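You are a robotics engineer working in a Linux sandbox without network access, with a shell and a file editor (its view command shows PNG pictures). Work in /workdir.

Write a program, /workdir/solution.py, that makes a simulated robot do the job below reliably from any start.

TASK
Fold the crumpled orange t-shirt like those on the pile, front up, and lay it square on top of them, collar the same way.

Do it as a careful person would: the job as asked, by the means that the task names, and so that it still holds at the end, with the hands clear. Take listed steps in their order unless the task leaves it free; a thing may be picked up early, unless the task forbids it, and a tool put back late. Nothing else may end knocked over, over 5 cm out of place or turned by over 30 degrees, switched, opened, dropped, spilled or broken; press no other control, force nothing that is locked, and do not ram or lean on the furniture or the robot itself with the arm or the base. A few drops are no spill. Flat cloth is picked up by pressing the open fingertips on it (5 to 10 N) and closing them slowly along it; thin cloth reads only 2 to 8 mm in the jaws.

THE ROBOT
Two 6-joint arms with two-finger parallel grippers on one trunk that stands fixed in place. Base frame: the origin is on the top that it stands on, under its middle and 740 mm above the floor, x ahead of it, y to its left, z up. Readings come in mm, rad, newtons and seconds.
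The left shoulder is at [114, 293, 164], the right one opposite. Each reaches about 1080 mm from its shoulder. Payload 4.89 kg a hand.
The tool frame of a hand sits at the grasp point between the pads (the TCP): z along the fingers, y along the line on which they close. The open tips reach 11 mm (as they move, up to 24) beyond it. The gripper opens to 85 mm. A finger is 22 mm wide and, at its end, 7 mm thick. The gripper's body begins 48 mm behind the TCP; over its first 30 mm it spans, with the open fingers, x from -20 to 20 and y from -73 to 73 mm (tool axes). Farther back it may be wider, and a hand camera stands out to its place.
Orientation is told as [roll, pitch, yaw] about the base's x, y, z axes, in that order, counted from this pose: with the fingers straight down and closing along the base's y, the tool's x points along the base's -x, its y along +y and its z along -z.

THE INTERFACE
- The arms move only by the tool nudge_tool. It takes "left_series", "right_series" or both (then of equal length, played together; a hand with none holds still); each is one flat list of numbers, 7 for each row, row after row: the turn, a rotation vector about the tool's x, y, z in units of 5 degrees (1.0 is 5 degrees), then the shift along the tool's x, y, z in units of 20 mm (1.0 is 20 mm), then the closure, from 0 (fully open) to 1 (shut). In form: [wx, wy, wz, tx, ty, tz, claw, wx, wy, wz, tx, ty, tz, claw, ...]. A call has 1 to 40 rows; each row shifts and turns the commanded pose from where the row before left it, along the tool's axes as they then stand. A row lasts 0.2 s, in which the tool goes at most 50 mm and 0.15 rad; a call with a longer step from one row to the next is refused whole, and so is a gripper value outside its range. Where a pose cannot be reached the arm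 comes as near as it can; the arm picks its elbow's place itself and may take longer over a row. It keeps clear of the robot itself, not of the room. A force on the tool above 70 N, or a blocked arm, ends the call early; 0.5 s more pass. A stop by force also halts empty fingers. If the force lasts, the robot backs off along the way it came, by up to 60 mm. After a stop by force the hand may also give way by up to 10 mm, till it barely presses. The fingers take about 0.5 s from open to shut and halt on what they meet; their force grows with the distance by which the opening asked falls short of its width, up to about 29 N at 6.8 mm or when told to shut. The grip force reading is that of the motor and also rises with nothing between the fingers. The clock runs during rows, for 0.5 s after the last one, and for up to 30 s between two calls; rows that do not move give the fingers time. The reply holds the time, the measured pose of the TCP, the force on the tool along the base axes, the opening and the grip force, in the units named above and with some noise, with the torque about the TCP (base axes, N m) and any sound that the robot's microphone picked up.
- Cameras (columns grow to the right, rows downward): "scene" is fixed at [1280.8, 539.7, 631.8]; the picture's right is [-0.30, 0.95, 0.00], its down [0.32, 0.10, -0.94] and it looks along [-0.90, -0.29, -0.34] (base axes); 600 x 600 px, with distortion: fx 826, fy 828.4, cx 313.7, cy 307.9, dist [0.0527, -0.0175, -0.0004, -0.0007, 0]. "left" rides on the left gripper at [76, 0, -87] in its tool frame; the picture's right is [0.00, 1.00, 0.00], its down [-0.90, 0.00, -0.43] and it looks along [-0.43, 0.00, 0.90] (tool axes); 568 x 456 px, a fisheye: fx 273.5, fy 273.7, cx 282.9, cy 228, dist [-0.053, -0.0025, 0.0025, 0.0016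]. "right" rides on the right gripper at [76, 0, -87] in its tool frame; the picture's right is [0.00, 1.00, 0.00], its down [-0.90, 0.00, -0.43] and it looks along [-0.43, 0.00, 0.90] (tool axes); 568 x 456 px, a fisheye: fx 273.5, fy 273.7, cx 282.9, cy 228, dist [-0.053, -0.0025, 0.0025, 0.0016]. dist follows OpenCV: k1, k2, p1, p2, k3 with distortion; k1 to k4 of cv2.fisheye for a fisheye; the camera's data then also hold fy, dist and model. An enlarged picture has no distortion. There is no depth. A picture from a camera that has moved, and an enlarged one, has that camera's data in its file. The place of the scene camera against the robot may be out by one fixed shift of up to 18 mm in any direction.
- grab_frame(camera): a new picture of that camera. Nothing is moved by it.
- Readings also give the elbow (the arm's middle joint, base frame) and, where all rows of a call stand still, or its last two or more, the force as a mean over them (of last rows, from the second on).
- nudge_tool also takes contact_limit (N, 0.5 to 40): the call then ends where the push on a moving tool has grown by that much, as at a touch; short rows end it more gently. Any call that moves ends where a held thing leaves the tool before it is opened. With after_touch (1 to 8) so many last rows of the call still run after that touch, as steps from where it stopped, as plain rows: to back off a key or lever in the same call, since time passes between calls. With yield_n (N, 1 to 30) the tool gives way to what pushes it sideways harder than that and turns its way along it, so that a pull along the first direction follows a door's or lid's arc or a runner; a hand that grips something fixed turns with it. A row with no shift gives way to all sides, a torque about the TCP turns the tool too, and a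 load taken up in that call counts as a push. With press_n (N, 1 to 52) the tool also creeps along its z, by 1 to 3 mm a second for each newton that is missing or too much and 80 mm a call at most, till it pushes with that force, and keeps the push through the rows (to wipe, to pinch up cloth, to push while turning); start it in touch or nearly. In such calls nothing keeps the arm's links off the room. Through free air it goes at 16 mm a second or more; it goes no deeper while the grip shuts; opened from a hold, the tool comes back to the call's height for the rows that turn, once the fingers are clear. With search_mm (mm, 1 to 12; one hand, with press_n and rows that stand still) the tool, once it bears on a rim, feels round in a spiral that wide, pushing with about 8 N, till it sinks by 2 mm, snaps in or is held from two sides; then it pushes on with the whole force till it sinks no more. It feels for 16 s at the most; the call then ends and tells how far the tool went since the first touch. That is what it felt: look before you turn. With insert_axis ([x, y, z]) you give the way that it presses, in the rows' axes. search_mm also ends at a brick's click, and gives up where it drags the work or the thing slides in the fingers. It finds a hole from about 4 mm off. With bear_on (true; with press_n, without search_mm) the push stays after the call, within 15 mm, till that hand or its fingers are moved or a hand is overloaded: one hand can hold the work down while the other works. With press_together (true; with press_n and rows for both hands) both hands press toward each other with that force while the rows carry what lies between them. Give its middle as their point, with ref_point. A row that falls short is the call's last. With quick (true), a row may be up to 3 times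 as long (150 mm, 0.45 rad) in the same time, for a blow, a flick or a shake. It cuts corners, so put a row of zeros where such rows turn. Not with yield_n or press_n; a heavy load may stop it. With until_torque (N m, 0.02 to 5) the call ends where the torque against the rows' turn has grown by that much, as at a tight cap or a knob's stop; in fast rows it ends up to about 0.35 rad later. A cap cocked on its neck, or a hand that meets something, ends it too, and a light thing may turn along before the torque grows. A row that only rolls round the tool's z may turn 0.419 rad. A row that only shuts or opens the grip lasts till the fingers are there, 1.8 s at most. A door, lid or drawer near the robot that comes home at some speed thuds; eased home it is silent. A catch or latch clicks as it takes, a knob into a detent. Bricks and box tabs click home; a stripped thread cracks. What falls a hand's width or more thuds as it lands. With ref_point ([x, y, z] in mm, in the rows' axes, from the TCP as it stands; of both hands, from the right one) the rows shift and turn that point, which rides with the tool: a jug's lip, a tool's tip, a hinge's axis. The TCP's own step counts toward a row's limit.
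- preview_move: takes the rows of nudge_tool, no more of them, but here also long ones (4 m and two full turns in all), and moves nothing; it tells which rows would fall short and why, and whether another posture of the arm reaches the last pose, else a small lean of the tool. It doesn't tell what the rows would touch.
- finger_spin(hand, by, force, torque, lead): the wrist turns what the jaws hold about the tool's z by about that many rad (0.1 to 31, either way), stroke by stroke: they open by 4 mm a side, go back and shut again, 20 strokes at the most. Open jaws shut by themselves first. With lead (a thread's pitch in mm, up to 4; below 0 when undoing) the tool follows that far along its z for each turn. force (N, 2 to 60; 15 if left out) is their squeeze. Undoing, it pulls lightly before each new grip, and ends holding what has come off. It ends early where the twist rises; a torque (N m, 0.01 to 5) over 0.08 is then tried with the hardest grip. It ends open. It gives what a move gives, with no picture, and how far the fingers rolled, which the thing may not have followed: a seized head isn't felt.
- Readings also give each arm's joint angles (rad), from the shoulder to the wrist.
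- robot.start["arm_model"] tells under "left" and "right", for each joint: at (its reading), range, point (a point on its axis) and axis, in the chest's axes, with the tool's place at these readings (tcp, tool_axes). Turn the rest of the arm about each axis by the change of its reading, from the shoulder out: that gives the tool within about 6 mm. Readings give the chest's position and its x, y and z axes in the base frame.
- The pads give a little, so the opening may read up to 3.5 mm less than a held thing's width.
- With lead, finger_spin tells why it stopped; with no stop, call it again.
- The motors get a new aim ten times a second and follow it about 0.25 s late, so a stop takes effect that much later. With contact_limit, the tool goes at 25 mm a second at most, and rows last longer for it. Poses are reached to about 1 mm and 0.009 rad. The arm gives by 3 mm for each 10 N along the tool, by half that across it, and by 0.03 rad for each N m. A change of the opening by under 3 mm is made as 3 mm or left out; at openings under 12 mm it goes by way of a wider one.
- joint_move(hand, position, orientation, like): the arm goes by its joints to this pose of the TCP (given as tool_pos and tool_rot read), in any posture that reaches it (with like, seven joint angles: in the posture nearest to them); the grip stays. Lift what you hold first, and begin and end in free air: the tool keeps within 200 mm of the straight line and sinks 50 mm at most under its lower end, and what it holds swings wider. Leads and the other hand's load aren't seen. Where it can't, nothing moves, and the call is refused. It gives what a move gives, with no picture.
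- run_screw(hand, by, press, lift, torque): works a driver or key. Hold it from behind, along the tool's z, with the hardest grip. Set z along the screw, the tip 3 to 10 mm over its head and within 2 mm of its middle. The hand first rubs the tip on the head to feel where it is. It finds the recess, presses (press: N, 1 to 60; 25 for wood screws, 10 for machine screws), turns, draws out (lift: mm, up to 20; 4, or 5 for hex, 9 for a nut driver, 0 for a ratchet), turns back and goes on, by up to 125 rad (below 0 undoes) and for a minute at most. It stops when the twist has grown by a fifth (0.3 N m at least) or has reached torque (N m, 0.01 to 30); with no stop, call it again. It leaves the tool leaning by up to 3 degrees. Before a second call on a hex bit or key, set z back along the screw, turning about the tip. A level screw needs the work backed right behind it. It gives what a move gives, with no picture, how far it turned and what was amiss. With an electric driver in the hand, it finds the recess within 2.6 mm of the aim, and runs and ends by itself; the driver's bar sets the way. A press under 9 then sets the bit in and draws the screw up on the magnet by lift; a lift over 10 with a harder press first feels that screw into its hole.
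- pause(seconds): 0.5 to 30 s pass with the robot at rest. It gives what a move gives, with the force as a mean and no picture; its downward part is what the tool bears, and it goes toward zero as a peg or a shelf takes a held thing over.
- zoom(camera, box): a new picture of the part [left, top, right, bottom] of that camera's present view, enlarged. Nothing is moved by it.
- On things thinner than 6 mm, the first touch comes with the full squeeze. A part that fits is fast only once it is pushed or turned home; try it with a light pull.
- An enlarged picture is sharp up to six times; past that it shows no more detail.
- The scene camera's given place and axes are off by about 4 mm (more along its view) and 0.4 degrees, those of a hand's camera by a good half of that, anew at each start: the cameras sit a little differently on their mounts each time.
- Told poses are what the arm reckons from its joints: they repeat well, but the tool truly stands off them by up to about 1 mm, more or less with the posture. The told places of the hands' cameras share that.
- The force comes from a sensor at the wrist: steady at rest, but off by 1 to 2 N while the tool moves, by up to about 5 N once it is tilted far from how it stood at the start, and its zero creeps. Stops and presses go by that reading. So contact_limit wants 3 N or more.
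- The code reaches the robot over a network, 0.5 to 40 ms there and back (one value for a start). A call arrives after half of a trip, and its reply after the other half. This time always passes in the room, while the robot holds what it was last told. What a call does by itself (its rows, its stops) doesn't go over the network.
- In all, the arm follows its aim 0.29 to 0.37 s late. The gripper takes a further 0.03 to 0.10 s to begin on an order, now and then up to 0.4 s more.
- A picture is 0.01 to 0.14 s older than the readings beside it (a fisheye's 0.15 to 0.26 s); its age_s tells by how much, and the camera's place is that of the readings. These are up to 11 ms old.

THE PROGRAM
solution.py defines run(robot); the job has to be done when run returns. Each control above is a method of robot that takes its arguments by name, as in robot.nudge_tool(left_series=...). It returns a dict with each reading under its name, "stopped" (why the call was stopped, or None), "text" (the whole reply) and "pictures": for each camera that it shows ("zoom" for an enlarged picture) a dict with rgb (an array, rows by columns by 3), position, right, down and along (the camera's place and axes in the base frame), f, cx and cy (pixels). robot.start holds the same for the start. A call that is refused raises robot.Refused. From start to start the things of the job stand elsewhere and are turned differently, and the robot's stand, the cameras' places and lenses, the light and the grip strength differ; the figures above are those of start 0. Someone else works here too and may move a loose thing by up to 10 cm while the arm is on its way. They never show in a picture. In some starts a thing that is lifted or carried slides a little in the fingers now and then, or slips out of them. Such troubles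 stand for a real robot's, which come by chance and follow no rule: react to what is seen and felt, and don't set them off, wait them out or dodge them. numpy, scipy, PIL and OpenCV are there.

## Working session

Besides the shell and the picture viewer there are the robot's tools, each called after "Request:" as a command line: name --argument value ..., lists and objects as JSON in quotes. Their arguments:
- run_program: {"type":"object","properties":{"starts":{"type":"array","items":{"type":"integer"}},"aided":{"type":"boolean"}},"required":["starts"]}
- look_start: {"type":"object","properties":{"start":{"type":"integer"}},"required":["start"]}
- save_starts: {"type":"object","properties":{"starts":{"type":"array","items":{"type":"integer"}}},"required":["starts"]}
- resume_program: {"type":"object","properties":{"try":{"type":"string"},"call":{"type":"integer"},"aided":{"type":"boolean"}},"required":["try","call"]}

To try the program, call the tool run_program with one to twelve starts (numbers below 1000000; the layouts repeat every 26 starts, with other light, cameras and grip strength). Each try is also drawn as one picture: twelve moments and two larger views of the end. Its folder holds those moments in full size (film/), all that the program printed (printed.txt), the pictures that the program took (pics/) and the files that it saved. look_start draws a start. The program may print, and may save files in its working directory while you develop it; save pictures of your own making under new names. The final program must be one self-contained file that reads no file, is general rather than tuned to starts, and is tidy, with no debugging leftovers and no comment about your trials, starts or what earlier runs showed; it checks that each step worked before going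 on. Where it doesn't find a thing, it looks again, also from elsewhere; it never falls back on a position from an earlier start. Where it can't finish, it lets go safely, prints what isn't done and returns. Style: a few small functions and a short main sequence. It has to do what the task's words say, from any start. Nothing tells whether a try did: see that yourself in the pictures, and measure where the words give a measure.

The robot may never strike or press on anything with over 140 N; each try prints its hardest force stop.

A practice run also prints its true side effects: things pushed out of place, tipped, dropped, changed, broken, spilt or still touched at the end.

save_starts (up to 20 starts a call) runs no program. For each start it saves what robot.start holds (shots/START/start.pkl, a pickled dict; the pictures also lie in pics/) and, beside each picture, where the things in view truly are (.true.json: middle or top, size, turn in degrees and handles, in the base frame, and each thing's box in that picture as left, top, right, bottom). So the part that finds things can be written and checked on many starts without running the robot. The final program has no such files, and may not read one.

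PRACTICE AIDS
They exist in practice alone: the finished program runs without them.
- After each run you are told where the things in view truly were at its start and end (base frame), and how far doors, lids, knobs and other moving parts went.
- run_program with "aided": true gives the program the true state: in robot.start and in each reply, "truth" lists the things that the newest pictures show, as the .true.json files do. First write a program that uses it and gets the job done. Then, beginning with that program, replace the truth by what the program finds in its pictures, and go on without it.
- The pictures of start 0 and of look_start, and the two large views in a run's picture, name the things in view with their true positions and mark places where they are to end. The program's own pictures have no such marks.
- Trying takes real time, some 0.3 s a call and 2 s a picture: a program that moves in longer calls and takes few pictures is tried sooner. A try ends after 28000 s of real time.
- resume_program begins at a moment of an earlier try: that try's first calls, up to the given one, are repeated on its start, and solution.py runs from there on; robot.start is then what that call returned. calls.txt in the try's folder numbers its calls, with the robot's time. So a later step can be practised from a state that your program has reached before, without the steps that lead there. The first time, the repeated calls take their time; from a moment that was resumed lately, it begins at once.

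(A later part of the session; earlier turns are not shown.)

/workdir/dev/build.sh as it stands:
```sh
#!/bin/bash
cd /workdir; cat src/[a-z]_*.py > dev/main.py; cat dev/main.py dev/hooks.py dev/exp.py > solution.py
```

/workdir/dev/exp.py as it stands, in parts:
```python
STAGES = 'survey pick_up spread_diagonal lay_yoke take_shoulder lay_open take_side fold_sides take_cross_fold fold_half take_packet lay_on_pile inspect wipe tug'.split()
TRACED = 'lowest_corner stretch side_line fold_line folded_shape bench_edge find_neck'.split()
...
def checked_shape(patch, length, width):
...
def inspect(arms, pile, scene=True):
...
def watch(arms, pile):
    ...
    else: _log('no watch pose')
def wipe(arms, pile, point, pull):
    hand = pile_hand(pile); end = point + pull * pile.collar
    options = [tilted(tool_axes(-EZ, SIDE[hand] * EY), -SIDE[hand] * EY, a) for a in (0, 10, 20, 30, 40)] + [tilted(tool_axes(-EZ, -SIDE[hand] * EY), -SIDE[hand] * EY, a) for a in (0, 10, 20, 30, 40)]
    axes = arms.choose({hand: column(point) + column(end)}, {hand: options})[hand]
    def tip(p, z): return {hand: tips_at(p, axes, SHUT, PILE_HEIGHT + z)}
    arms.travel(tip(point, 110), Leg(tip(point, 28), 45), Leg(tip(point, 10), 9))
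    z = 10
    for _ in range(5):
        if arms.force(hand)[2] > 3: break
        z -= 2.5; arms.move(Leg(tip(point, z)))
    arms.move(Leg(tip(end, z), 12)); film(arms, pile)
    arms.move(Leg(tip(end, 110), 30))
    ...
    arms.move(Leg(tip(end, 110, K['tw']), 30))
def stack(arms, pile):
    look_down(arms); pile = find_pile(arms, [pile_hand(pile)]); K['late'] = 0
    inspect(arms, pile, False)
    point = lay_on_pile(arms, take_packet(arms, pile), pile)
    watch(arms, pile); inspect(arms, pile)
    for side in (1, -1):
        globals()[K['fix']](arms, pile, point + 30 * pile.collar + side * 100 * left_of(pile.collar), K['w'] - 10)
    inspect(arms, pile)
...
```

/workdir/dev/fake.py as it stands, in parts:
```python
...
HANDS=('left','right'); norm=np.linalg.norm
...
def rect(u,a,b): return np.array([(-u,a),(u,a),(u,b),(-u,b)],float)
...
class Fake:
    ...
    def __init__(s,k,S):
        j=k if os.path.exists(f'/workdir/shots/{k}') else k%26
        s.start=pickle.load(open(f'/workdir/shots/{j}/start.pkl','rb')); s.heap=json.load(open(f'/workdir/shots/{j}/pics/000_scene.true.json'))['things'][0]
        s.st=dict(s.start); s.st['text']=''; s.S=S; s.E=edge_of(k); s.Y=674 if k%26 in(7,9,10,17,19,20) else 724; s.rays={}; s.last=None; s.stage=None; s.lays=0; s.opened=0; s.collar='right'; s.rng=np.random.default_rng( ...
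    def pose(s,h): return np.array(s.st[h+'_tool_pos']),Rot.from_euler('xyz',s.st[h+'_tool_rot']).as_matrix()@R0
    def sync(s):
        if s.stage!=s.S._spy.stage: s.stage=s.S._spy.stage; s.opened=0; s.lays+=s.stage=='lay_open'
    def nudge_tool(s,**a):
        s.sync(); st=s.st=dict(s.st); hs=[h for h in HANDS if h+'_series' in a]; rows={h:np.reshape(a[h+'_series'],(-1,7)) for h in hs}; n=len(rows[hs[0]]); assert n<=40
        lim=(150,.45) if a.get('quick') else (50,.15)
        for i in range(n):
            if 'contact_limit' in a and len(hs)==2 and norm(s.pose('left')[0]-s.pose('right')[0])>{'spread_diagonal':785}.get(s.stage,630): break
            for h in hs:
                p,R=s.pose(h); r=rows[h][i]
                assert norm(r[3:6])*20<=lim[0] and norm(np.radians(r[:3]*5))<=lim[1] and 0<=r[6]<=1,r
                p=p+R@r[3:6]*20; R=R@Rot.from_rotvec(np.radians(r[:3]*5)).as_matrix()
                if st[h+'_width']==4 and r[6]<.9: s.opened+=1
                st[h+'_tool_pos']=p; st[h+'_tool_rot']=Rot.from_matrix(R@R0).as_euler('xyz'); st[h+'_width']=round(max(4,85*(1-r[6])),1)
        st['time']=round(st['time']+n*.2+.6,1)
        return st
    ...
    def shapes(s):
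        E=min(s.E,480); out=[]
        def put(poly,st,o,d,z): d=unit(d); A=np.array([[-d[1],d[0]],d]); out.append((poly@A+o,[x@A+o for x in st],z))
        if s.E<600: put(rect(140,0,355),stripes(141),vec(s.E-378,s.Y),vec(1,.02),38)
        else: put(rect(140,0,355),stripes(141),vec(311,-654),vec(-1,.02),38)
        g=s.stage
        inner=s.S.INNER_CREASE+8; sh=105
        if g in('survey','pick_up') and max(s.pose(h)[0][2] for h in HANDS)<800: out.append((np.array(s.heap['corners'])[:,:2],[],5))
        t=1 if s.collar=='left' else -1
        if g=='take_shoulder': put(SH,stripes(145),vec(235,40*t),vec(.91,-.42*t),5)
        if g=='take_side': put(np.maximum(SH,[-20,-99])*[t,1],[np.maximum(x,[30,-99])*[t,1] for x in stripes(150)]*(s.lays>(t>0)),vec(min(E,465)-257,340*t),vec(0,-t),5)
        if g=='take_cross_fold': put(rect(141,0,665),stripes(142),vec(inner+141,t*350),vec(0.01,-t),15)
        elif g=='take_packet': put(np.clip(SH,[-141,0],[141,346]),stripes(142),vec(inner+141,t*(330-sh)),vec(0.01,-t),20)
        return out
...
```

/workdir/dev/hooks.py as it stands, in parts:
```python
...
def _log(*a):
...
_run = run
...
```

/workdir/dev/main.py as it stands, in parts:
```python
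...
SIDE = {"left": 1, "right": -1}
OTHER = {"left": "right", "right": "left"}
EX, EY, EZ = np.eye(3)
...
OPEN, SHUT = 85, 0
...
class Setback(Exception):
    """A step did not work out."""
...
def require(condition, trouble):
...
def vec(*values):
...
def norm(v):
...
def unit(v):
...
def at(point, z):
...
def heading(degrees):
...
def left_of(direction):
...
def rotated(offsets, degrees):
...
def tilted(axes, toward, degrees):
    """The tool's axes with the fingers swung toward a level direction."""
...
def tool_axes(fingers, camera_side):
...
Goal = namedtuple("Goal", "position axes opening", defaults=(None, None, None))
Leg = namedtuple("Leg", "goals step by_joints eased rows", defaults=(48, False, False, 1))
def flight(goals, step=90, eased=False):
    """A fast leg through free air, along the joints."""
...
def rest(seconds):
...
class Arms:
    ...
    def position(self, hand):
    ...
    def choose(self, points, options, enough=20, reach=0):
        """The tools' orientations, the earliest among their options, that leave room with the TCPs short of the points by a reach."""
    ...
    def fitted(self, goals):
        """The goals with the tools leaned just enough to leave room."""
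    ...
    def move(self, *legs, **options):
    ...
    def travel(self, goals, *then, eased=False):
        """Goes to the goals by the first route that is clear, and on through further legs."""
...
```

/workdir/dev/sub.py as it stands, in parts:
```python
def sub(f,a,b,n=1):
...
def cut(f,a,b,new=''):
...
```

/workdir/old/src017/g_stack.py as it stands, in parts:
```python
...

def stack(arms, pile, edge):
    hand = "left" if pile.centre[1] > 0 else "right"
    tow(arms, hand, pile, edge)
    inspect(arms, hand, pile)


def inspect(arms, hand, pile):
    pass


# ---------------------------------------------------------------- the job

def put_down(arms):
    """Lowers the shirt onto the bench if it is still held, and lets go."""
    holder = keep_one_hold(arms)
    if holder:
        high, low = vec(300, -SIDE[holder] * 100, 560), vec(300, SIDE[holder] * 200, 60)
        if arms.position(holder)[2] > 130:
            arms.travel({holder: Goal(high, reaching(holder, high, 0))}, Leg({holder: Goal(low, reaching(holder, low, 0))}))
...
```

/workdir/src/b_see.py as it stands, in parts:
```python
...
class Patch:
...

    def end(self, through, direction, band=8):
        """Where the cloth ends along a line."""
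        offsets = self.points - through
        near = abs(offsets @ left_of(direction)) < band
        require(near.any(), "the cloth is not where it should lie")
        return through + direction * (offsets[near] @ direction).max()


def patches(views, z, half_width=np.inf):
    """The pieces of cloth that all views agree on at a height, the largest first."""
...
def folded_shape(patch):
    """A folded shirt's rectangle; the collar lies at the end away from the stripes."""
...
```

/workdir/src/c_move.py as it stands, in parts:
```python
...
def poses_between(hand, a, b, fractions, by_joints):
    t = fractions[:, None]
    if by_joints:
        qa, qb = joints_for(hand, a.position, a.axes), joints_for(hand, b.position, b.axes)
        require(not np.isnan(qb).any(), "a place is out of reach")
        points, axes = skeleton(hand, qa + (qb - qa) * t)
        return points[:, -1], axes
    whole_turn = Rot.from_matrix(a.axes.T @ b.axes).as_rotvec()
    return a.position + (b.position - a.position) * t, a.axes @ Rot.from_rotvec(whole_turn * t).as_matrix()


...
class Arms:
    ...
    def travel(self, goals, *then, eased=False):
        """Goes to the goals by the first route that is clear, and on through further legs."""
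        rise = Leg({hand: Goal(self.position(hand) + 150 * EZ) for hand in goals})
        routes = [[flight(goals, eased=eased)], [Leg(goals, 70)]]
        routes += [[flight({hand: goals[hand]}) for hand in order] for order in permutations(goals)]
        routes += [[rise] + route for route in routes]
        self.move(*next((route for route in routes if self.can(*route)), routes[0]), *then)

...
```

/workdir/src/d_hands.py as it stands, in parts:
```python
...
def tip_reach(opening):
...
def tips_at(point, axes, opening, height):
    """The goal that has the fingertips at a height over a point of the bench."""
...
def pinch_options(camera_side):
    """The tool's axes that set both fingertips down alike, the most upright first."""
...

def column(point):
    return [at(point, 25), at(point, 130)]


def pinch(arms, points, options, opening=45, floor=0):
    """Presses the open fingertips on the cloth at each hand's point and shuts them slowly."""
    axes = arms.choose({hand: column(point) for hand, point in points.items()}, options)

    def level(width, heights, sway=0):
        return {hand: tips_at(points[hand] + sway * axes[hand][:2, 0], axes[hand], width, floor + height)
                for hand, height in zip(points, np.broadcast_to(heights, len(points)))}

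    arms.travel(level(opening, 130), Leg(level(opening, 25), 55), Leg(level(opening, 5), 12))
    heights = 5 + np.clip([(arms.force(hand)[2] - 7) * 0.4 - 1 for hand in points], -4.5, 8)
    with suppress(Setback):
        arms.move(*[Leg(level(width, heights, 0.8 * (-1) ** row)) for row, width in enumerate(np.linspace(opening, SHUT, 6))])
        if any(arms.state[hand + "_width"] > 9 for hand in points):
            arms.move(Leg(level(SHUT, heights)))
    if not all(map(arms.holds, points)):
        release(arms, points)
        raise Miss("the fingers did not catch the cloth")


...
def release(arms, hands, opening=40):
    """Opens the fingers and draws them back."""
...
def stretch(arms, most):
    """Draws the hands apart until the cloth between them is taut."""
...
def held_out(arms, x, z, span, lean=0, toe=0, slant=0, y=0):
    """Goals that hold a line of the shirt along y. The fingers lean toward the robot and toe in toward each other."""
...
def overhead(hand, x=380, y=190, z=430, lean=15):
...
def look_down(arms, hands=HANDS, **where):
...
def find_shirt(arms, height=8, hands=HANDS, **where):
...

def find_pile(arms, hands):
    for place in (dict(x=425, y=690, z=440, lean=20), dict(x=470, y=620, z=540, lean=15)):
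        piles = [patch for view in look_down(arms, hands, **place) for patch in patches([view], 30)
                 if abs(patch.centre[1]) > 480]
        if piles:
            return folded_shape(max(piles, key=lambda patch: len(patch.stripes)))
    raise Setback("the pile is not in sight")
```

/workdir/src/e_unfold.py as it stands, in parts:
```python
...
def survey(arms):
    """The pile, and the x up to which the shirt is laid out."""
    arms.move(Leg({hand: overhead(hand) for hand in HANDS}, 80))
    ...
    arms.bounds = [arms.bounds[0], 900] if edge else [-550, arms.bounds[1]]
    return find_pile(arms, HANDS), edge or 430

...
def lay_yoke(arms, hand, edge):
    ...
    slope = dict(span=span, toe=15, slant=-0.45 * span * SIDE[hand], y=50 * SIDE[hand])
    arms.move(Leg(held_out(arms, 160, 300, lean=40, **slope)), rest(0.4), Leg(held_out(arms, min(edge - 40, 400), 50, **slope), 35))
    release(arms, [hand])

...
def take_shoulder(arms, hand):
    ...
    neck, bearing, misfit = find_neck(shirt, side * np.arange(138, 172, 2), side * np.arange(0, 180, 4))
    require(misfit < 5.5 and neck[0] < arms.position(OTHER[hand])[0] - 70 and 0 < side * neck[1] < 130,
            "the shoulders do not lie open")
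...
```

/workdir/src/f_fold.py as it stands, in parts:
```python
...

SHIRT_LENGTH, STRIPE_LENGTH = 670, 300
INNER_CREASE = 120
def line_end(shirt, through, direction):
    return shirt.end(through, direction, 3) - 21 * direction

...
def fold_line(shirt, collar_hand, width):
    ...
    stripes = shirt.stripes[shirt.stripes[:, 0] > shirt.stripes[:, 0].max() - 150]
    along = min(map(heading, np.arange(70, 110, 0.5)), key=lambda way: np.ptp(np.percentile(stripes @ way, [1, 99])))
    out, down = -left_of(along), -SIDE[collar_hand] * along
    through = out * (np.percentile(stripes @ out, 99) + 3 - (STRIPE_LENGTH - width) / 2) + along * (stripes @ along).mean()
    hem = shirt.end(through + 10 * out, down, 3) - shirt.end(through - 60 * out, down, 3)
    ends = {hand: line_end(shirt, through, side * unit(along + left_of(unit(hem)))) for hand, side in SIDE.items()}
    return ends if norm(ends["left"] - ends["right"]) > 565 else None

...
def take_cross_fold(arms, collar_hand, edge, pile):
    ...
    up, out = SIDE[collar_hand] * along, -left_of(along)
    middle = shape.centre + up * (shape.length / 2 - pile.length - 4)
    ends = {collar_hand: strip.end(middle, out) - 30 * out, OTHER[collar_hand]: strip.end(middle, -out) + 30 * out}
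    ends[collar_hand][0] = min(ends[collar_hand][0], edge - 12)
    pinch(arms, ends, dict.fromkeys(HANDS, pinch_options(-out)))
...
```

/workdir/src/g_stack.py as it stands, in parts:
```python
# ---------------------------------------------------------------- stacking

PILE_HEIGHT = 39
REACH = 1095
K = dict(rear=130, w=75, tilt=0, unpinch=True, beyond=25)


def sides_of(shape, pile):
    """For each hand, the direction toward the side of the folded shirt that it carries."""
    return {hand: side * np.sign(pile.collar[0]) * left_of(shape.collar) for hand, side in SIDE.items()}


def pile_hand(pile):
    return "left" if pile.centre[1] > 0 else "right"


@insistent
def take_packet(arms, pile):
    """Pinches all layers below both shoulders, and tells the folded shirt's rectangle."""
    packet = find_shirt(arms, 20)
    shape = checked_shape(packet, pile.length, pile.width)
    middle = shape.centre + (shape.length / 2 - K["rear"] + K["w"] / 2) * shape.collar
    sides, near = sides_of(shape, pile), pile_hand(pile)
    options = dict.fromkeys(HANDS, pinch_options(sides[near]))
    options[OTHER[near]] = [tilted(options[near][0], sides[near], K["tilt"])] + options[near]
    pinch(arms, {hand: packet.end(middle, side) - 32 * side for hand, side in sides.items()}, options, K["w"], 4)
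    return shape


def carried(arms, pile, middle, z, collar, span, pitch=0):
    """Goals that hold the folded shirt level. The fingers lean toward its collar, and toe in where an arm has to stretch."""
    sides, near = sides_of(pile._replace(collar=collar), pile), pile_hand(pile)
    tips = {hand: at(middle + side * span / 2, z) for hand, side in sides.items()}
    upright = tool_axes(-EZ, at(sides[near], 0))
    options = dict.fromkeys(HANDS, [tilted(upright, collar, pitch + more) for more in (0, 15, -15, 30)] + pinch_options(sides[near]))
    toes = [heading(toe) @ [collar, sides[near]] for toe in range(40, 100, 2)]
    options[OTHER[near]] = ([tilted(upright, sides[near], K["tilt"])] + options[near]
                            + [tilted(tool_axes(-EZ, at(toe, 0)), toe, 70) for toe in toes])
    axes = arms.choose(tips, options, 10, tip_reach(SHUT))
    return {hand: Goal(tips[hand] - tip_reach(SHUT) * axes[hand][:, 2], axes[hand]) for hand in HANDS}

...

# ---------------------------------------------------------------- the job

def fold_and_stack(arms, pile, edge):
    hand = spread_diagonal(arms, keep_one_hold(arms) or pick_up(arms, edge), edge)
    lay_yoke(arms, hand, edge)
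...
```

View /workdir/view/a.png

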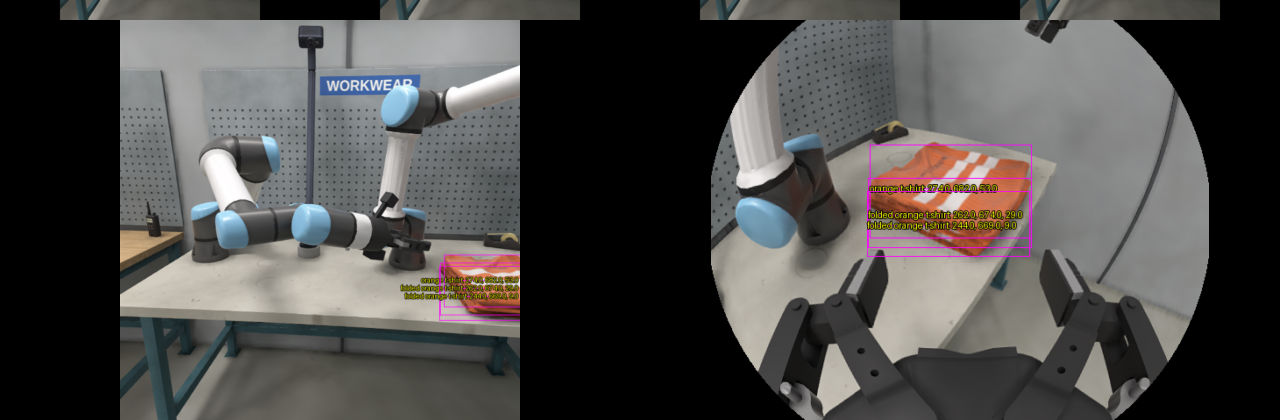

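```bash
cd /workdir && cat dev/sub.py && python - <<'E'
import sys; sys.path.insert(0,'dev')
from sub import *
sub('src/b_see.py','''
    def end(self, through, direction, band=8):
        """Where the cloth ends along a line."""
        offsets = self.points - through
        near = abs(offsets @ left_of(direction)) < band
        require(near.any(), "the cloth is not where it should lie")
        return through + direction * (offsets[near] @ direction).max()
''','''

def end_of(points, through, direction, band=8):
    """Where the points end along a line."""
    offsets = points - through
    near = abs(offsets @ left_of(direction)) < band
    require(near.any(), "the cloth is not where it should lie")
    return through + direction * (offsets[near] @ direction).max()


def square_to(stripes, roughly):
    """The direction that crosses the stripes at right angles."""
    ways = [rotated(roughly, angle) for angle in np.arange(-20, 20, 0.5)]
    return min(ways, key=lambda way: np.ptp(np.percentile(stripes @ way, [1, 99])))
''')
sub('src/f_fold.py','shirt.end(through, direction, 3)','end_of(shirt.points, through, direction, 3)')
sub('src/f_fold.py','SHIRT_LENGTH, STRIPE_LENGTH = 670, 300','SHIRT_LENGTH, STRIPE_LENGTH, NECK_WIDTH = 670, 300, 150')
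sub('src/f_fold.py','min(map(heading, np.arange(70, 110, 0.5)), key=lambda way: np.ptp(np.percentile(stripes @ way, [1, 99])))','square_to(stripes, vec(0, 1))')
sub('src/f_fold.py','''    hem = shirt.end(through + 10 * out, down, 3) - shirt.end(through - 60 * out, down, 3)
    ends = {hand: line_end(shirt, through, side * unit(along + left_of(unit(hem)))) for hand, side in SIDE.items()}
''','''    hem = end_of(shirt.points, through + 10 * out, down, 3) - end_of(shirt.points, through - 60 * out, down, 3)
    down = -SIDE[collar_hand] * unit(along + left_of(unit(hem)))
    shoulder = shirt.points[abs((shirt.points - through) @ out + (width - NECK_WIDTH) / 2) < 25]
    neck_tip = shoulder[np.argsort(shoulder @ down)[:8]].mean(0)
    ends = {collar_hand: line_end(shirt, neck_tip + out * (width - NECK_WIDTH) / 2, -down),
            OTHER[collar_hand]: line_end(shirt, through, down)}
''')
sub('src/f_fold.py','''    middle = shape.centre + up * (shape.length / 2 - pile.length - 4)
    ends = {collar_hand: strip.end(middle, out) - 30 * out, OTHER[collar_hand]: strip.end(middle, -out) + 30 * out}
''','''    middle = shape.centre + up * (shape.length / 2 - pile.length - 8)
    # A slight slant of the fold keeps the hem's half from peeping out at the outer side.
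    out = unit(out + up * (0.023 - 0.37 * square_to(strip.stripes, up) @ out))
    ends = {hand: end_of(strip.points, middle, way) - 30 * way for hand, way in ((collar_hand, out), (OTHER[collar_hand], -out))}
''')
sub('src/e_unfold.py','''    arms.move(Leg(held_out(arms, 160, 300, lean=40, **slope)), rest(0.4), Leg(held_out(arms, min(edge - 40, 400), 50, **slope), 35))
''','''    down = held_out(arms, np.interp(edge, [315, 465], [270, 370]), 50, **slope)
    slack = arms.fitted({hand: down[hand]._replace(position=down[hand].position - K["slack"] * SIDE[hand] * EY - 10 * EX)})
    arms.move(Leg(held_out(arms, 160, 300, lean=40, **slope)), rest(0.4), Leg(down, 35), Leg(slack, 35))
''')
sub('src/e_unfold.py','[0] - 70 and 0 < side * neck[1] < 130','[0] - 35 and 0 < side * neck[1] < 170')
cut('src/d_hands.py','def find_pile','    raise Setback("the pile is not','''def find_pile(arms, hands, near=(235, 700)):
    x, y = max(near[0] + 190, 380), abs(near[1])
    for place in (dict(x=x, y=y, z=440, lean=17), dict(x=x + 30, y=y - 80, z=540, lean=12)):
        piles = [patch for view in look_down(arms, hands, **place) for patch in patches([view], K["pz"])
                 if abs(patch.centre[1]) > 480]
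        if piles:
            return max(piles, key=lambda patch: len(patch.stripes))
''')
s=open('src/g_stack.py').read()
job=s[s.index('# ---------------------------------------------------------------- the job'):]
open('src/g_stack.py','w').write('''# ---------------------------------------------------------------- stacking

PILE_HEIGHT = 39
REACH = 1095
FLAP, PLEAT = 52, 80
K = dict(over=35, slack=100, pz=30, bite=12, open=50, flop=22, lift=20)


def sides_of(shape, pile):
    """For each hand, the direction toward the side of the folded shirt that it carries."""
    return {hand: side * np.sign(pile.collar[0]) * left_of(shape.collar) for hand, side in SIDE.items()}


def pile_hand(pile):
    return "left" if pile.centre[1] > 0 else "right"


def stretched_options(pile, tilts, toes):
    """The tool's axes for the arm that reaches across to the pile."""
    ways = [heading(toe) @ [sides_of(pile, pile)[pile_hand(pile)], pile.collar] for toe in toes]
    return [tilted(tool_axes(-EZ, at(way, 0)), way, tilt) for way in ways for tilt in tilts]


def push_pile(arms, pile, x):
    """Slides the pile along its length until its middle is at an x, and tells how it then lies."""
    hand, distance = pile_hand(pile), x - pile.centre[0]
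    way = pile.collar * np.sign(pile.collar[0] * distance)
    touch = pile.centre - (pile.length / 2 + (34 if way @ pile.collar > 0 else 18)) * way
    start, end = touch - 35 * way, touch + abs(distance) * way
    axes = arms.choose({hand: column(start) + column(end)}, {hand: pinch_options(-way) + pinch_options(way)})[hand]

    def tips(point, height):
        return {hand: tips_at(point, axes, OPEN, height)}

    arms.travel(tips(start, 160), Leg(tips(start, 60)), Leg(tips(start, 8), 26), Leg(tips(end, 8), 18),
                Leg(tips(end - 15 * way, 12)), Leg(tips(end - 15 * way, 150)))
    return pile._replace(centre=pile.centre + abs(distance) * way)


def draw_pile_near(arms, pile, edge):
    """Slides the pile to where both hands reach along all of it."""
    x = min(273 + K["over"] + (abs(pile.centre[1]) - 675) / 2, edge - 60)
    moved = folded_shape(find_pile(arms, [pile_hand(pile)], push_pile(arms, pile, x).centre))
    require(abs(moved.centre[0] - x) < 25, "the pile did not slide")
    return moved


@insistent
def take_packet(arms, pile):
    """Pinches all layers below both shoulders; tells the folded shirt's rectangle and, for each side, how far its stripes begin above the cross fold."""
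    packet = find_shirt(arms, 20)
    shape = checked_shape(packet, pile.length, pile.width)
    across = left_of(shape.collar)
    shape = shape._replace(centre=shape.centre + across * ((packet.centre - shape.centre) @ across))
    middle = shape.centre + (shape.length / 2 - FLAP - PLEAT / 2) * shape.collar
    sides, points, tails = sides_of(shape, pile), {}, {}
    for hand, side in sides.items():
        points[hand] = end_of(packet.points, middle, side) - (36 - 6 * side[0]) * side
        line = shape.centre + 110 * side
        tails[hand] = norm(end_of(packet.stripes, line, shape.collar) - end_of(packet.points, line, -shape.collar))
    pinch(arms, points, dict.fromkeys(HANDS, pinch_options(sides[pile_hand(pile)])), PLEAT, 5)
    return shape, tails


def carried(arms, pile, middle, z, collar, span, pitch=0):
    """Goals that hold the folded shirt level. The fingers lean toward its collar, and toe in where an arm has to stretch."""
    sides, near = sides_of(pile._replace(collar=collar), pile), pile_hand(pile)
    tips = {hand: at(middle + side * span / 2, z) for hand, side in sides.items()}
    upright = tool_axes(-EZ, at(sides[near], 0))
    options = dict.fromkeys(HANDS, [tilted(upright, collar, pitch + more) for more in (0, 15, -15, 30)] + pinch_options(sides[near]))
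    options[OTHER[near]] = options[near] + stretched_options(pile, [70], range(-10, 61, 2))
    axes = arms.choose(tips, options, 8, tip_reach(SHUT))
    return {hand: Goal(tips[hand] - tip_reach(SHUT) * axes[hand][:, 2], axes[hand]) for hand in HANDS}


def lay_on_pile(arms, shape, pile):
    """Carries the hanging shirt over the pile and lays it down, from the cross fold on, until its collar is at the pile's."""
    tips = [(arms.position(hand) + tip_reach(SHUT) * arms.axes(hand)[:, 2])[:2] for hand in HANDS]
    grip, span, drop = np.mean(tips, 0), norm(tips[0] - tips[1]) - 3, shape.length - FLAP - PLEAT
    fold = (pile.centre + (pile.length / 2 + K["over"] - FLAP - drop) * pile.collar
            + (grip - shape.centre) @ left_of(shape.collar) * left_of(pile.collar))

    def over_pile(ahead, z, step):
        return flight(carried(arms, pile, fold + ahead * pile.collar, PILE_HEIGHT + z, pile.collar, span, 40 * ahead / drop), step)

    arms.move(Leg(carried(arms, pile, grip - 40 * shape.collar, 130, shape.collar, span), 35),
              Leg(carried(arms, pile, grip - 130 * shape.collar, drop + 60, shape.collar, span), 45),
              Leg(carried(arms, pile, vec(370, 0.15 * fold[1]), drop + 80, unit(shape.collar + pile.collar), span), 50),
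              Leg(carried(arms, pile, vec(440, 0.45 * fold[1]), drop + 80, pile.collar, span), 60),
              flight(carried(arms, pile, vec(420, 0.8 * fold[1]), drop + 80, pile.collar, span), 60),
              over_pile(0, drop + 30, 35), rest(0.6))
    arms.move(over_pile(0.3 * drop, 0.7 * drop, 35), over_pile(0.7 * drop, 0.45 * drop, 35), over_pile(drop - 10, 60, 30), over_pile(drop, 36, 25))
    film(arms, pile)
    release(arms, HANDS)


def withdraw(arms, pile):
    """Brings the arm that reached across back to its own side."""
    hand = OTHER[pile_hand(pile)]
    arms.travel({hand: overhead(hand, x=450, y=0)})


@insistent
def pull_straight(arms, pile, tails):
    """Draws the cross fold to the pile's end, which takes out the pleat that the shirt was carried by."""
    near, sides, back = pile_hand(pile), sides_of(pile, pile), -pile.collar
    K["pz"] = 50
    top = find_pile(arms, [near], pile.centre)
    K["pz"] = 30
    end = end_of(top.points, pile.centre, back, 60)
    end = np.mean([end_of(top.points, end - 35 * back, side) for side in sides.values()], 0) + 35 * back
    stripes = top.stripes[(end - top.stripes) @ back > 165]
    require(len(stripes) > 1000, "the shirt's stripes do not show on the pile")
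    astray = np.percentile((stripes - end) @ sides[near], [2, 98]).mean() * sides[near]
    starts = {hand: end_of(stripes, end + astray + 112 * side, -back) + (tails[hand] - K["bite"]) * back for hand, side in sides.items()}
    ends = {hand: end + 112 * side - K["flop"] * back for hand, side in sides.items()}
    options = {near: pinch_options(sides[near]), OTHER[near]: stretched_options(pile, range(35, 66, 5), range(0, 40, 2))}
    axes = arms.choose({hand: [at(starts[hand], 50), at(starts[hand], 170), at(ends[hand], 50)] for hand in HANDS}, options, 8, 22)
    pinch(arms, starts, {hand: [axes[hand]] for hand in HANDS}, K["open"], PILE_HEIGHT + 4)

    def leg(part, height, step):
        return Leg({hand: tips_at(starts[hand] + part * (ends[hand] - starts[hand]), axes[hand], SHUT, PILE_HEIGHT + height) for hand in HANDS}, step)

    arms.move(leg(0.2, K["lift"], 20), leg(0.85, K["lift"], 20), leg(1, 8, 12))
    film(arms, pile)
    release(arms, HANDS)


def film(arms, pile):
    pass


def stack(arms, pile, edge):
    moved = draw_pile_near(arms, pile, edge)
    shape, tails = take_packet(arms, moved)
    lay_on_pile(arms, shape, moved)
    withdraw(arms, pile)
    pull_straight(arms, push_pile(arms, moved, pile.centre[0]), tails)
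    withdraw(arms, pile)


'''+job.replace('stack(arms, pile)\n','stack(arms, pile, edge)\n'))
sub('src/e_unfold.py','return find_pile(arms, HANDS), edge','return folded_shape(find_pile(arms, HANDS)), edge')
s=open('dev/exp.py').read()
s=s[:s.index('def wipe')].replace('inspect wipe tug','inspect draw_pile_near push_pile pull_straight withdraw')
s+='''def stack(arms, pile, edge):
    look_down(arms); pile = folded_shape(find_pile(arms, [pile_hand(pile)], pile.centre)); K['late'] = 0
    moved = draw_pile_near(arms, pile, edge)
    shape, tails = take_packet(arms, moved)
    lay_on_pile(arms, shape, moved)
    withdraw(arms, pile)
    if pile.collar[0] < 0: moved = push_pile(arms, moved, pile.centre[0])
    pull_straight(arms, moved, tails)
    withdraw(arms, pile)
    if pile.collar[0] > 0: moved = push_pile(arms, moved, pile.centre[0])
    watch(arms, pile); inspect(arms, moved); find_pile(arms, [pile_hand(pile)], moved.centre)
    look_down(arms, [pile_hand(pile)], x=max(moved.centre[0] + 70, 250), y=abs(moved.centre[1]), z=400, lean=10)
def experiment(robot, k):
    order = [17, 8, 1, 1008, 12, 7, 1013, 9, 19, 1006, 11, 26]
    n = order.index(k) if k in order else k
    K.update(over=(35, 35, 15)[n % 3], slack=(100, 40)[n // 2 % 2], **[dict(bite=12, open=50), dict(bite=4, open=50, flop=16)][n % 2]); _log('variant', K)
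    _run(robot)
'''
open('dev/exp.py','w').write(s)
s=open('dev/fake.py').read()
s=s.replace('''        if s.E<600: put(rect(140,0,355),stripes(141),vec(s.E-378,s.Y),vec(1,.02),38)
        else: put(rect(140,0,355),stripes(141),vec(311,-654),vec(-1,.02),38)
''','''        d=vec(1 if s.E<600 else -1,.02); o=vec(s.px,s.Y)-177*d
        put(rect(140,0,355),stripes(141),o,d,33)
        if s.laid: put(rect(140,0,275),[x-[0,80] for x in stripes(141)],o-s.S.K['over']*d,d,50)
''')
s=s.replace("s.rays={};","s.Y=-654 if s.E>600 else s.Y; s.px=133 if s.E>600 else s.E-201; s.laid=False; s.rays={};").replace("674 if k%26 in(7,9,10,17,19,20) else 724","724 if k%26 in(0,6,8,12,14,15,18,22,25,1) else 674")
s=s.replace("s.lays+=s.stage=='lay_open'","s.lays+=s.stage=='lay_open'; s.laid|=s.stage=='lay_on_pile'")
s=s.replace("                if st[h+'_width']==4","""                if s.stage=='push_pile' and p[2]<40: s.px=max(s.px,p[0]+211) if p[0]<s.px else min(s.px,p[0]-196)
                if s.stage=='pull_straight' and p[2]<80: s.laid=False
                if st[h+'_width']==4""")
open('dev/fake.py','w').write(s)
E
tail -12 src/d_hands.py; bash dev/build.sh; (python dev/fake.py 17 8 11 &  python dev/fake.py 1 19 7; wait)
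```

```text
def sub(f,a,b,n=1):
    f='/workdir/'+f; s=open(f).read(); assert a in s,(f,a); open(f,'w').write(s.replace(a,b,n))
def cut(f,a,b,new=''):
    f='/workdir/'+f; s=open(f).read(); i=s.index(a); j=s.index(b,i) if b else len(s); open(f,'w').write(s[:i]+new+s[j:])


def find_pile(arms, hands, near=(235, 700)):
    x, y = max(near[0] + 190, 380), abs(near[1])
    for place in (dict(x=x, y=y, z=440, lean=17), dict(x=x + 30, y=y - 80, z=540, lean=12)):
        piles = [patch for view in look_down(arms, hands, **place) for patch in patches([view], K["pz"])
                 if abs(patch.centre[1]) > 480]
        if piles:
            return max(piles, key=lambda patch: len(patch.stripes))
    raise Setback("the pile is not in sight")


17 465 inspect END 164.8
8 410 pull_straight END 147.0     raise LinAlgError("SVD did not converge") numpy.linalg.LinAlgError: SVD did not converge
Starting again: an arm has no room for a move
11 685 take_packet END 124.2   !! an arm has no room for a move ('left', 'joint', 53, '30/34', array([ 243.3, -521.8,  291. ]), array([1.1, 0.9, 1. , 3.1, 0.9, 2.9])) ('right', 'joint', 72, '30/34', array([ 241. , -750.9,  305.9]), array([-1.3, -0.2,  1.9,  1.6,  1.8, -2.8])) ('between', np.float64(-1.2601877258229877))
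Starting again: a place is out of reach
1 465 pull_straight END 145.8   !! a place is out of reach   !! a place is out of reach   !! a place is out of reach
19 365 pull_straight END 146.8     raise LinAlgError("SVD did not converge") numpy.linalg.LinAlgError: SVD did not converge
7 465 inspect END 163.2
numpy/linalg/_linalg.py:2431: RuntimeWarning: invalid value encountered in det
  r = _umath_linalg.det(a, signature=signature)
numpy/linalg/_linalg.py:2431: RuntimeWarning: invalid value encountered in det
  r = _umath_linalg.det(a, signature=signature)
```

```bash
cd /workdir && for k in 8 1 19; do sed -n '/== lay_on_pile/,$p' /tmp/f_start$k/log.txt | cut -c1-170 | grep -v "^    " | head -32; done; sed -n '/== draw_pile/,$p' /tmp/f_start11/log.txt | cut -c1-170
```

```text
== lay_on_pile
  #69 mv32 t=129.0 r=3 L[393 822 307] F[0. 0. 0.] w4 R[394 593 291] F[0. 0. 0.] w4  
  #70 mv12 t=132.0 r=3 L[195 818  93] F[0. 0. 0.] w4 R[197 593  83] F[0. 0. 0.] w4  
  #71 p22 zoom
  #72 mv7 t=134.0 r=4 L[233 819 179] F[0. 0. 0.] w40.0 R[231 548 144] F[0. 0. 0.] w40.0  
== withdraw
  #73 mv10 t=136.6 r=4 R[450   0 430] F[0. 0. 0.] w85.0  
== push_pile
  #74 mv34 t=144.0 r=4 L[437 726 160] F[0. 0. 0.] w85.0  
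  push_pile -> Rectangle(centre=([208. , 720.8]), collar=([-1., -0.]), length=359.8, width=284.7)
== pull_straight
  #75 mv12 t=147.0 r=4 L[398 721 440] F[0. 0. 0.] w85.0  
  #76 p23 left
)
  File "scipy/spatial/transform/_rotation.pyx", line 1159, in scipy.spatial.transform._rotation.Rotation.from_matrix
numpy.linalg.LinAlgError: SVD did not converge

END 147.0
== lay_on_pile
  #69 mv32 t=128.6 r=3 L[393 822 307] F[0. 0. 0.] w4 R[394 593 291] F[0. 0. 0.] w4  
  #70 mv12 t=131.6 r=4 L[195 818  93] F[0. 0. 0.] w4 R[197 593  83] F[0. 0. 0.] w4  
  #71 p22 zoom
  #72 mv7 t=133.6 r=4 L[233 819 179] F[0. 0. 0.] w40.0 R[232 548 144] F[0. 0. 0.] w40.0  
== withdraw
  #73 mv10 t=136.2 r=4 R[450   0 430] F[0. 0. 0.] w85.0  
== push_pile
  #74 mv30 t=142.8 r=4 L[492 727 160] F[0. 0. 0.] w85.0  
  push_pile -> Rectangle(centre=([263. , 722.3]), collar=([-1., -0.]), length=359.9, width=285.0)
== pull_straight
  #75 mv12 t=145.8 r=4 L[453 722 440] F[0. 0. 0.] w85.0  
  #76 p23 left
  !! a place is out of reach
  !! a place is out of reach
  !! a place is out of reach
  !! a place is out of reach
  !! a place is out of reach
  !! a place is out of reach
  !! a place is out of reach
END 145.8
== lay_on_pile
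  #69 mv32 t=128.8 r=3 L[363 772 307] F[0. 0. 0.] w4 R[364 543 291] F[0. 0. 0.] w4  
  #70 mv13 t=132.0 r=4 L[172 768  83] F[0. 0. 0.] w4 R[170 545  83] F[0. 0. 0.] w4  
  #71 p22 zoom
  #72 mv7 t=134.0 r=4 L[228 769 144] F[0. 0. 0.] w40.0 R[210 505 144] F[0. 0. 0.] w40.0  
== withdraw
  #73 mv8 t=136.2 r=4 R[450   0 430] F[0. 0. 0.] w85.0  
== push_pile
  #74 mv35 t=143.8 r=4 L[392 676 160] F[0. 0. 0.] w85.0  
  push_pile -> Rectangle(centre=([163.2, 670.6]), collar=([-1., -0.]), length=358.9, width=284.9)
== pull_straight
  #75 mv12 t=146.8 r=4 L[380 671 440] F[0. 0. 0.] w85.0  
  #76 p23 left
)
  File "scipy/spatial/transform/_rotation.pyx", line 1159, in scipy.spatial.transform._rotation.Rotation.from_matrix
numpy.linalg.LinAlgError: SVD did not converge

END 146.8
== draw_pile_near
== push_pile
  #61 mv31 t=114.6 r=3 R[  63 -653  164] F[0. 0. 0.] w85.0  
  push_pile -> Rectangle(centre=([ 297.7, -657.7]), collar=([ 1., -0.]), length=360.8, width=284.6)
  #62 mv12 t=117.6 r=3 R[ 488 -658  440] F[0. 0. 0.] w85.0  
  #63 p19 right
  folded_shape -> Rectangle(centre=([ 287.7, -654.6]), collar=([ 1., -0.]), length=360.0, width=284.9)
  draw_pile_near -> Rectangle(centre=([ 287.7, -654.6]), collar=([ 1., -0.]), length=360.0, width=284.9)
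== take_packet
  #64 mv8 t=119.8 r=3 L[380 190 430] F[0. 0. 0.] w85.0 R[ 380 -190  430] F[0. 0. 0.] w85.0  
  #65 p20 left
  #66 p21 right
  folded_shape -> Rectangle(centre=([269.3, -51.7]), collar=([-0., -1.]), length=345.8, width=283.1)
  fill 0.924254032818281
  #67 mv10 t=122.4 r=3 L[ 380 -133   22] F[0. 0. 0.] w80.0 R[ 170 -132   22] F[0. 0. 0.] w80.0  
  #68 mv6 t=124.2 r=3 L[ 381 -133   30] F[0. 0. 0.] w4 R[ 171 -132   30] F[0. 0. 0.] w4  
  take_packet -> (Rectangle(centre=([270.1, -51.7]), collar=([-0., -1.]), length=345.8, width=283.1), {'left': (128.0), 'right': (129.9)})
== lay_on_pile
  !! an arm has no room for a move ('left', 'joint', 53, '30/34', array([ 243.3, -521.8,  291. ]), array([1.1, 0.9, 1. , 3.1, 0.9, 2.9])) ('right', 'joint', 72, '30/34', 
END 124.2
```

```bash
cd /workdir && python - <<'E'
import sys; sys.path.insert(0,'dev')
from sub import *
sub('src/c_move.py','np.isnan(qb).any()','np.isnan([qa, qb]).any()')
sub('src/g_stack.py','options, 8, tip_reach(SHUT))','options, 14, tip_reach(SHUT))')
cut('src/g_stack.py','    starts = {hand: end_of(stripes','    arms.move(leg(0.2','''    starts = {hand: end_of(stripes, end + astray + 116 * side, -back) + (tails[hand] - K["bite"]) * back for hand, side in sides.items()}
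    ends = {hand: end + 116 * side - K["flop"] * back for hand, side in sides.items()}
    options = {near: pinch_options(sides[near]), OTHER[near]: stretched_options(pile, range(45, 66, 5), range(-10, 40, 2))}
    options[OTHER[near]].sort(key=lambda axes: abs(axes[:2, 1] @ sides[near]))
    arms.travel(carried(arms, pile, vec(420, 0.8 * end[1]), 260, pile.collar, 232))
    pinch(arms, starts, options, K["open"], PILE_HEIGHT + 4)

    def leg(part, height, step):
        points = {hand: at(starts[hand] + part * (ends[hand] - starts[hand]), PILE_HEIGHT + height) for hand in HANDS}
        alike = {hand: sorted(options[hand], key=lambda axes: -np.sum(axes * arms.axes(hand))) for hand in HANDS}
        axes = arms.choose(points, alike, 10, tip_reach(SHUT))
        return Leg({hand: tips_at(points[hand], axes[hand], SHUT, points[hand][2]) for hand in HANDS}, step)

''')
sub('src/d_hands.py','''def column(point):
    return [at(point, 25), at(point, 130)]''','''def column(point, floor=0):
    return [at(point, floor + 25), at(point, floor + 130)]''')
sub('src/d_hands.py','{hand: column(point) for hand, point in points.items()}, options)','{hand: column(point, floor - 15) for hand, point in points.items()}, options, reach=tip_reach(opening))')
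E
bash dev/build.sh; (python dev/fake.py 17 8 11 &  python dev/fake.py 1 19 4; wait)
```

```text
1 465 inspect END 165.0
Starting again: an arm has no room for a move
19 365 pull_straight END 148.6   !! a place is out of reach   !! a place is out of reach   !! a place is out of reach
Starting again: an arm has no room for a move
Starting again: an arm has no room for a move
4 315 spread_diagonal END 60.6   !! an arm has no room for a move ('left', 'back', 25, '18/21', array([270. , 299.5, 402.3]), array([-0.5, -0.6,  1.8,  0.9,  1.3, -2.1])) ('right', 'upper', -5, '12/21', array([ 201.2, -399.5,  206.2]), array([-0.7, -0.7,  2.3,  1.1,  1.7, -2.2])) ('between', np.float64(211.1719484145218))   !! an arm has no room for a move ('left', 'back', 25, '18/21', array([270. , 299.5, 402.3]), array([-0.5, -0.6,  1.8,  0.9,  1.3, -2.1])) ('right', 'upper', -5, '12/21', array([ 201.2, -399.5,  206.2]), array([-0.7, -0.7,  2.3,  1.1,  1.7, -2.2])) ('between', np.float64(211.17194841452186))
17 465 inspect END 165.4
Starting again: an arm has no room for a move
8 410 pull_straight END 148.8   !! an arm has no room for a move ('left', 'joint', 14, '2/7', array([273.6, 850.8, 196.2]), array([-1.4,  0.3,  1.6,  1.4,  1.5, -3. ])) ('right', 'wrist', 8, '6/7', array([279.6, 590.4,  66.6]), array([1.1, 1.4, 0.6, 3. , 1. , 2.8])) ('between', np.float64(-1.3619140222889285))
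Starting again: an arm has no room for a move
11 685 take_packet END 124.2   !! an arm has no room for a move ('left', 'joint', 53, '30/34', array([ 243.3, -521.8,  291. ]), array([1.1, 0.9, 1. , 3.1, 0.9, 2.9])) ('right', 'joint', 72, '30/34', array([ 241. , -750.9,  305.9]), array([-1.3, -0.2,  1.9,  1.6,  1.8, -2.8])) ('between', np.float64(-1.2601877258229877))
```

```bash
cd /workdir && python - <<'E'
import sys; sys.path.insert(0,'dev')
from sub import *
sub('src/g_stack.py','[heading(toe) @ [sides_of(pile, pile)[pile_hand(pile)], pile.collar] for toe in toes]','[heading(SIDE[pile_hand(pile)] * (90 + toe)) for toe in toes]')
sub('src/g_stack.py','''{near: pinch_options(sides[near]), OTHER[near]: stretched_options(pile, range(45, 66, 5), range(-10, 40, 2))}
    options[OTHER[near]].sort(key=lambda axes: abs(axes[:2, 1] @ sides[near]))
''','''{near: pinch_options(sides[near]), OTHER[near]: stretched_options(pile, (50, 60, 70), sorted(range(-9, 61, 3), key=abs))}
''')
sub('src/e_unfold.py','[270, 370]','[280, 370]')
E
bash dev/build.sh; (python dev/fake.py 17 8 11 &  python dev/fake.py 1 19 4; wait); for k in 8 19 11; do sed -n '/== pull_str/,$p' /tmp/f_start$k/log.txt | cut -c1-270 | grep -v "^    " | head -12; done
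```

```text
1 465 inspect END 165.0
Starting again: an arm has no room for a move
19 365 pull_straight END 148.6   !! an arm has no room for a move ('left', 'joint', 25, '2/7', array([240.3, 783.3, 195.9]), array([-1.4, -0.3,  2.4,  2.4,  1.6, -3. ])) ('right', 'joint', 51, '2/7', array([253.2, 547.2, 194.5]), array([1.1, 1.2, 0.3, 1.8, 0.7, 2. ])) ('between', np.float64(-0.6229295236764898))
Starting again: an arm has no room for a move
Starting again: an arm has no room for a move
4 315 spread_diagonal END 60.6   !! an arm has no room for a move ('left', 'back', 22, '18/21', array([280. , 299.5, 402.3]), array([-0.3, -0.6,  1.8,  1. ,  1.4, -1.9])) ('right', 'upper', -1, '12/21', array([ 205. , -399.5,  206.2]), array([-0.7, -0.6,  2.3,  1.1,  1.7, -2.2])) ('between', np.float64(242.07564478188777))   !! an arm has no room for a move ('left', 'back', 22, '18/21', array([280. , 299.5, 402.3]), array([-0.3, -0.6,  1.8,  1. ,  1.4, -1.9])) ('right', 'upper', -1, '12/21', array([ 205. , -399.5,  206.2]), array([-0.7, -0.6,  2.3,  1.1,  1.7, -2.2])) ('between', np.float64(242.0756447818879))
17 465 inspect END 165.4
8 410 inspect END 166.0
Starting again: an arm has no room for a move
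11 685 pull_straight END 143.6   !! an arm has no room for a move ('left', 'joint', 68, '0/9', array([ 381.4, -436.3,  233.2]), array([1.1, 1. , 0.4, 1.7, 1.8, 2.5])) ('right', 'joint', 31, '4/9', array([ 244.1, -763. ,  195.9]), array([-1.4, -0.4,  2.4,  2.4,  1.6, -2.9])) ('between', np.float64(-8.093352595664797))
== pull_straight
  #75 mv12 t=147.2 r=4 L[398 721 440] F[0. 0. 0.] w85.0  
  #76 p23 left
  #77 mv6 t=149.0 r=4 L[418 697 284] F[0. 0. 0.] w85.0 R[423 453 281] F[0. 0. 0.] w85.0  
  #78 mv7 t=151.0 r=4 L[274 841  68] F[0. 0. 0.] w50.0 R[282 592  68] F[0. 0. 0.] w50.0  
  #79 mv6 t=152.8 r=4 L[274 840  68] F[0. 0. 0.] w4 R[283 589  66] F[0. 0. 0.] w4  
  #80 mv8 t=155.0 r=4 L[385 841  71] F[0. 0. 0.] w4 R[393 589  68] F[0. 0. 0.] w4  
  #81 p24 zoom
  #82 mv7 t=157.0 r=4 L[385 841 171] F[0. 0. 0.] w40.0 R[401 538 138] F[0. 0. 0.] w40.0  
== withdraw
  #83 mv9 t=159.4 r=4 R[450   0 430] F[0. 0. 0.] w85.0  
  #84 mv6 t=161.2 r=4 R[520 330 250] F[0. 0. 0.] w85.0  
== pull_straight
  #75 mv12 t=146.8 r=4 L[380 671 440] F[0. 0. 0.] w85.0  
  #76 p23 left
  #77 mv6 t=148.6 r=4 L[418 657 284] F[0. 0. 0.] w85.0 R[423 417 282] F[0. 0. 0.] w85.0  
  !! an arm has no room for a move ('left', 'joint', 25, '2/7', array([240.3, 783.3, 195.9]), array([-1.4, -0.3,  2.4,  2.4,  1.6, -3. ])) ('right', 'joint', 51, '2/7', array([253.2, 547.2, 194.5]), array([1.1, 1.2, 0.3, 1.8, 0.7, 2. ])) ('between', np.float64(-0.622929
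END 148.6
== pull_straight
  #74 mv9 t=141.8 r=3 R[ 478 -655  440] F[0. 0. 0.] w85.0  
  #75 p23 right
  #76 mv6 t=143.6 r=3 L[ 410 -405  281] F[0. 0. 0.] w85.0 R[ 418 -637  284] F[0. 0. 0.] w85.0  
  !! an arm has no room for a move ('left', 'joint', 68, '0/9', array([ 381.4, -436.3,  233.2]), array([1.1, 1. , 0.4, 1.7, 1.8, 2.5])) ('right', 'joint', 31, '4/9', array([ 244.1, -763. ,  195.9]), array([-1.4, -0.4,  2.4,  2.4,  1.6, -2.9])) ('between', np.float64(-8.
END 143.6
```

```bash
cd /workdir && python - <<'E'
import sys; sys.path.insert(0,'dev')
from sub import *
sub('src/c_move.py','''        routes += [[rise] + route for route in routes]
''','''        short = {hand: goal._replace(position=goal.position - 120 * goal.axes[:, 2]) for hand, goal in goals.items()}
        routes += [[flight({hand: short[hand]}) for hand in order] + [Leg(goals)] for order in permutations(goals)]
        routes += [[rise] + route for route in routes]
''')
sub('src/g_stack.py','''    arms.travel(carried(arms, pile, vec(420, 0.8 * end[1]), 260, pile.collar, 232))
''','')
sub('src/g_stack.py','{near: pinch_options(sides[near]), OTHER','{near: pinch_options(-sides[near]), OTHER')
sub('src/e_unfold.py','[280, 370]','[290, 365]')
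E
bash dev/build.sh; (python dev/fake.py 17 8 11 &  python dev/fake.py 1 19 4; wait); for k in 8 19 11; do sed -n '/== pull_str/,$p' /tmp/f_start$k/log.txt | cut -c1-270 | grep -v "^    " | head -9; done
```

```text
17 465 inspect END 164.8
8 410 inspect END 165.4
Starting again: an arm has no room for a move
11 685 pull_straight END 141.8   !! an arm has no room for a move ('left', 'front', 80, '2/12', array([ 456.6, -227.9,  348.8]), array([0.7, 0.6, 0.8, 1.4, 1.2, 1.1])) ('right', 'fore', 68, '0/12', array([ 458.4, -686.8,  410.9]), array([-0.8,  0.1,  1.3,  1.2,  1.7, -0.6])) ('between', np.float64(-8.093352595664797))
1 465 inspect END 164.4
Starting again: an arm has no room for a move
19 365 pull_straight END 146.8   !! an arm has no room for a move ('left', 'fore', 61, '0/12', array([372.6, 697.8, 406.8]), array([-0.9, -0.1,  1.5,  1.3,  1.8, -0.7])) ('right', 'joint', 51, '7/12', array([253.2, 547.2, 194.5]), array([1.1, 1.2, 0.3, 1.8, 0.7, 2. ])) ('between', np.float64(-0.6229295236764898))
Starting again: an arm has no room for a move
4 315 lay_on_pile END 129.6   !! an arm has no room for a move ('left', 'fore', 47, '8/14', array([183.7, 769.2, 147.9]), array([-1.1,  0.2,  2.1,  1.6,  2.4, -2.4])) ('right', 'joint', 32, '11/14', array([132.5, 549.6, 107.1]), array([1.1, 1.3, 0.5, 2. , 0.4, 1.8])) ('between', np.float64(-28.367163693601853))
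== pull_straight
  #75 mv12 t=147.2 r=3 L[398 721 440] F[0. 0. 0.] w85.0  
  #76 p23 left
  #77 mv13 t=150.4 r=4 L[274 841  68] F[0. 0. 0.] w50.0 R[282 592  68] F[0. 0. 0.] w50.0  
  #78 mv6 t=152.2 r=4 L[274 841  68] F[0. 0. 0.] w4 R[283 589  66] F[0. 0. 0.] w4  
  #79 mv8 t=154.4 r=4 L[385 841  71] F[0. 0. 0.] w4 R[393 589  68] F[0. 0. 0.] w4  
  #80 p24 zoom
  #81 mv7 t=156.4 r=4 L[385 841 171] F[0. 0. 0.] w40.0 R[401 538 138] F[0. 0. 0.] w40.0  
== withdraw
== pull_straight
  #75 mv12 t=146.8 r=4 L[380 671 440] F[0. 0. 0.] w85.0  
  #76 p23 left
  !! an arm has no room for a move ('left', 'fore', 61, '0/12', array([372.6, 697.8, 406.8]), array([-0.9, -0.1,  1.5,  1.3,  1.8, -0.7])) ('right', 'joint', 51, '7/12', array([253.2, 547.2, 194.5]), array([1.1, 1.2, 0.3, 1.8, 0.7, 2. ])) ('between', np.float64(-0.62292
END 146.8
== pull_straight
  #74 mv9 t=141.8 r=3 R[ 478 -655  440] F[0. 0. 0.] w85.0  
  #75 p23 right
  !! an arm has no room for a move ('left', 'front', 80, '2/12', array([ 456.6, -227.9,  348.8]), array([0.7, 0.6, 0.8, 1.4, 1.2, 1.1])) ('right', 'fore', 68, '0/12', array([ 458.4, -686.8,  410.9]), array([-0.8,  0.1,  1.3,  1.2,  1.7, -0.6])) ('between', np.float64(-8
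END 141.8
```

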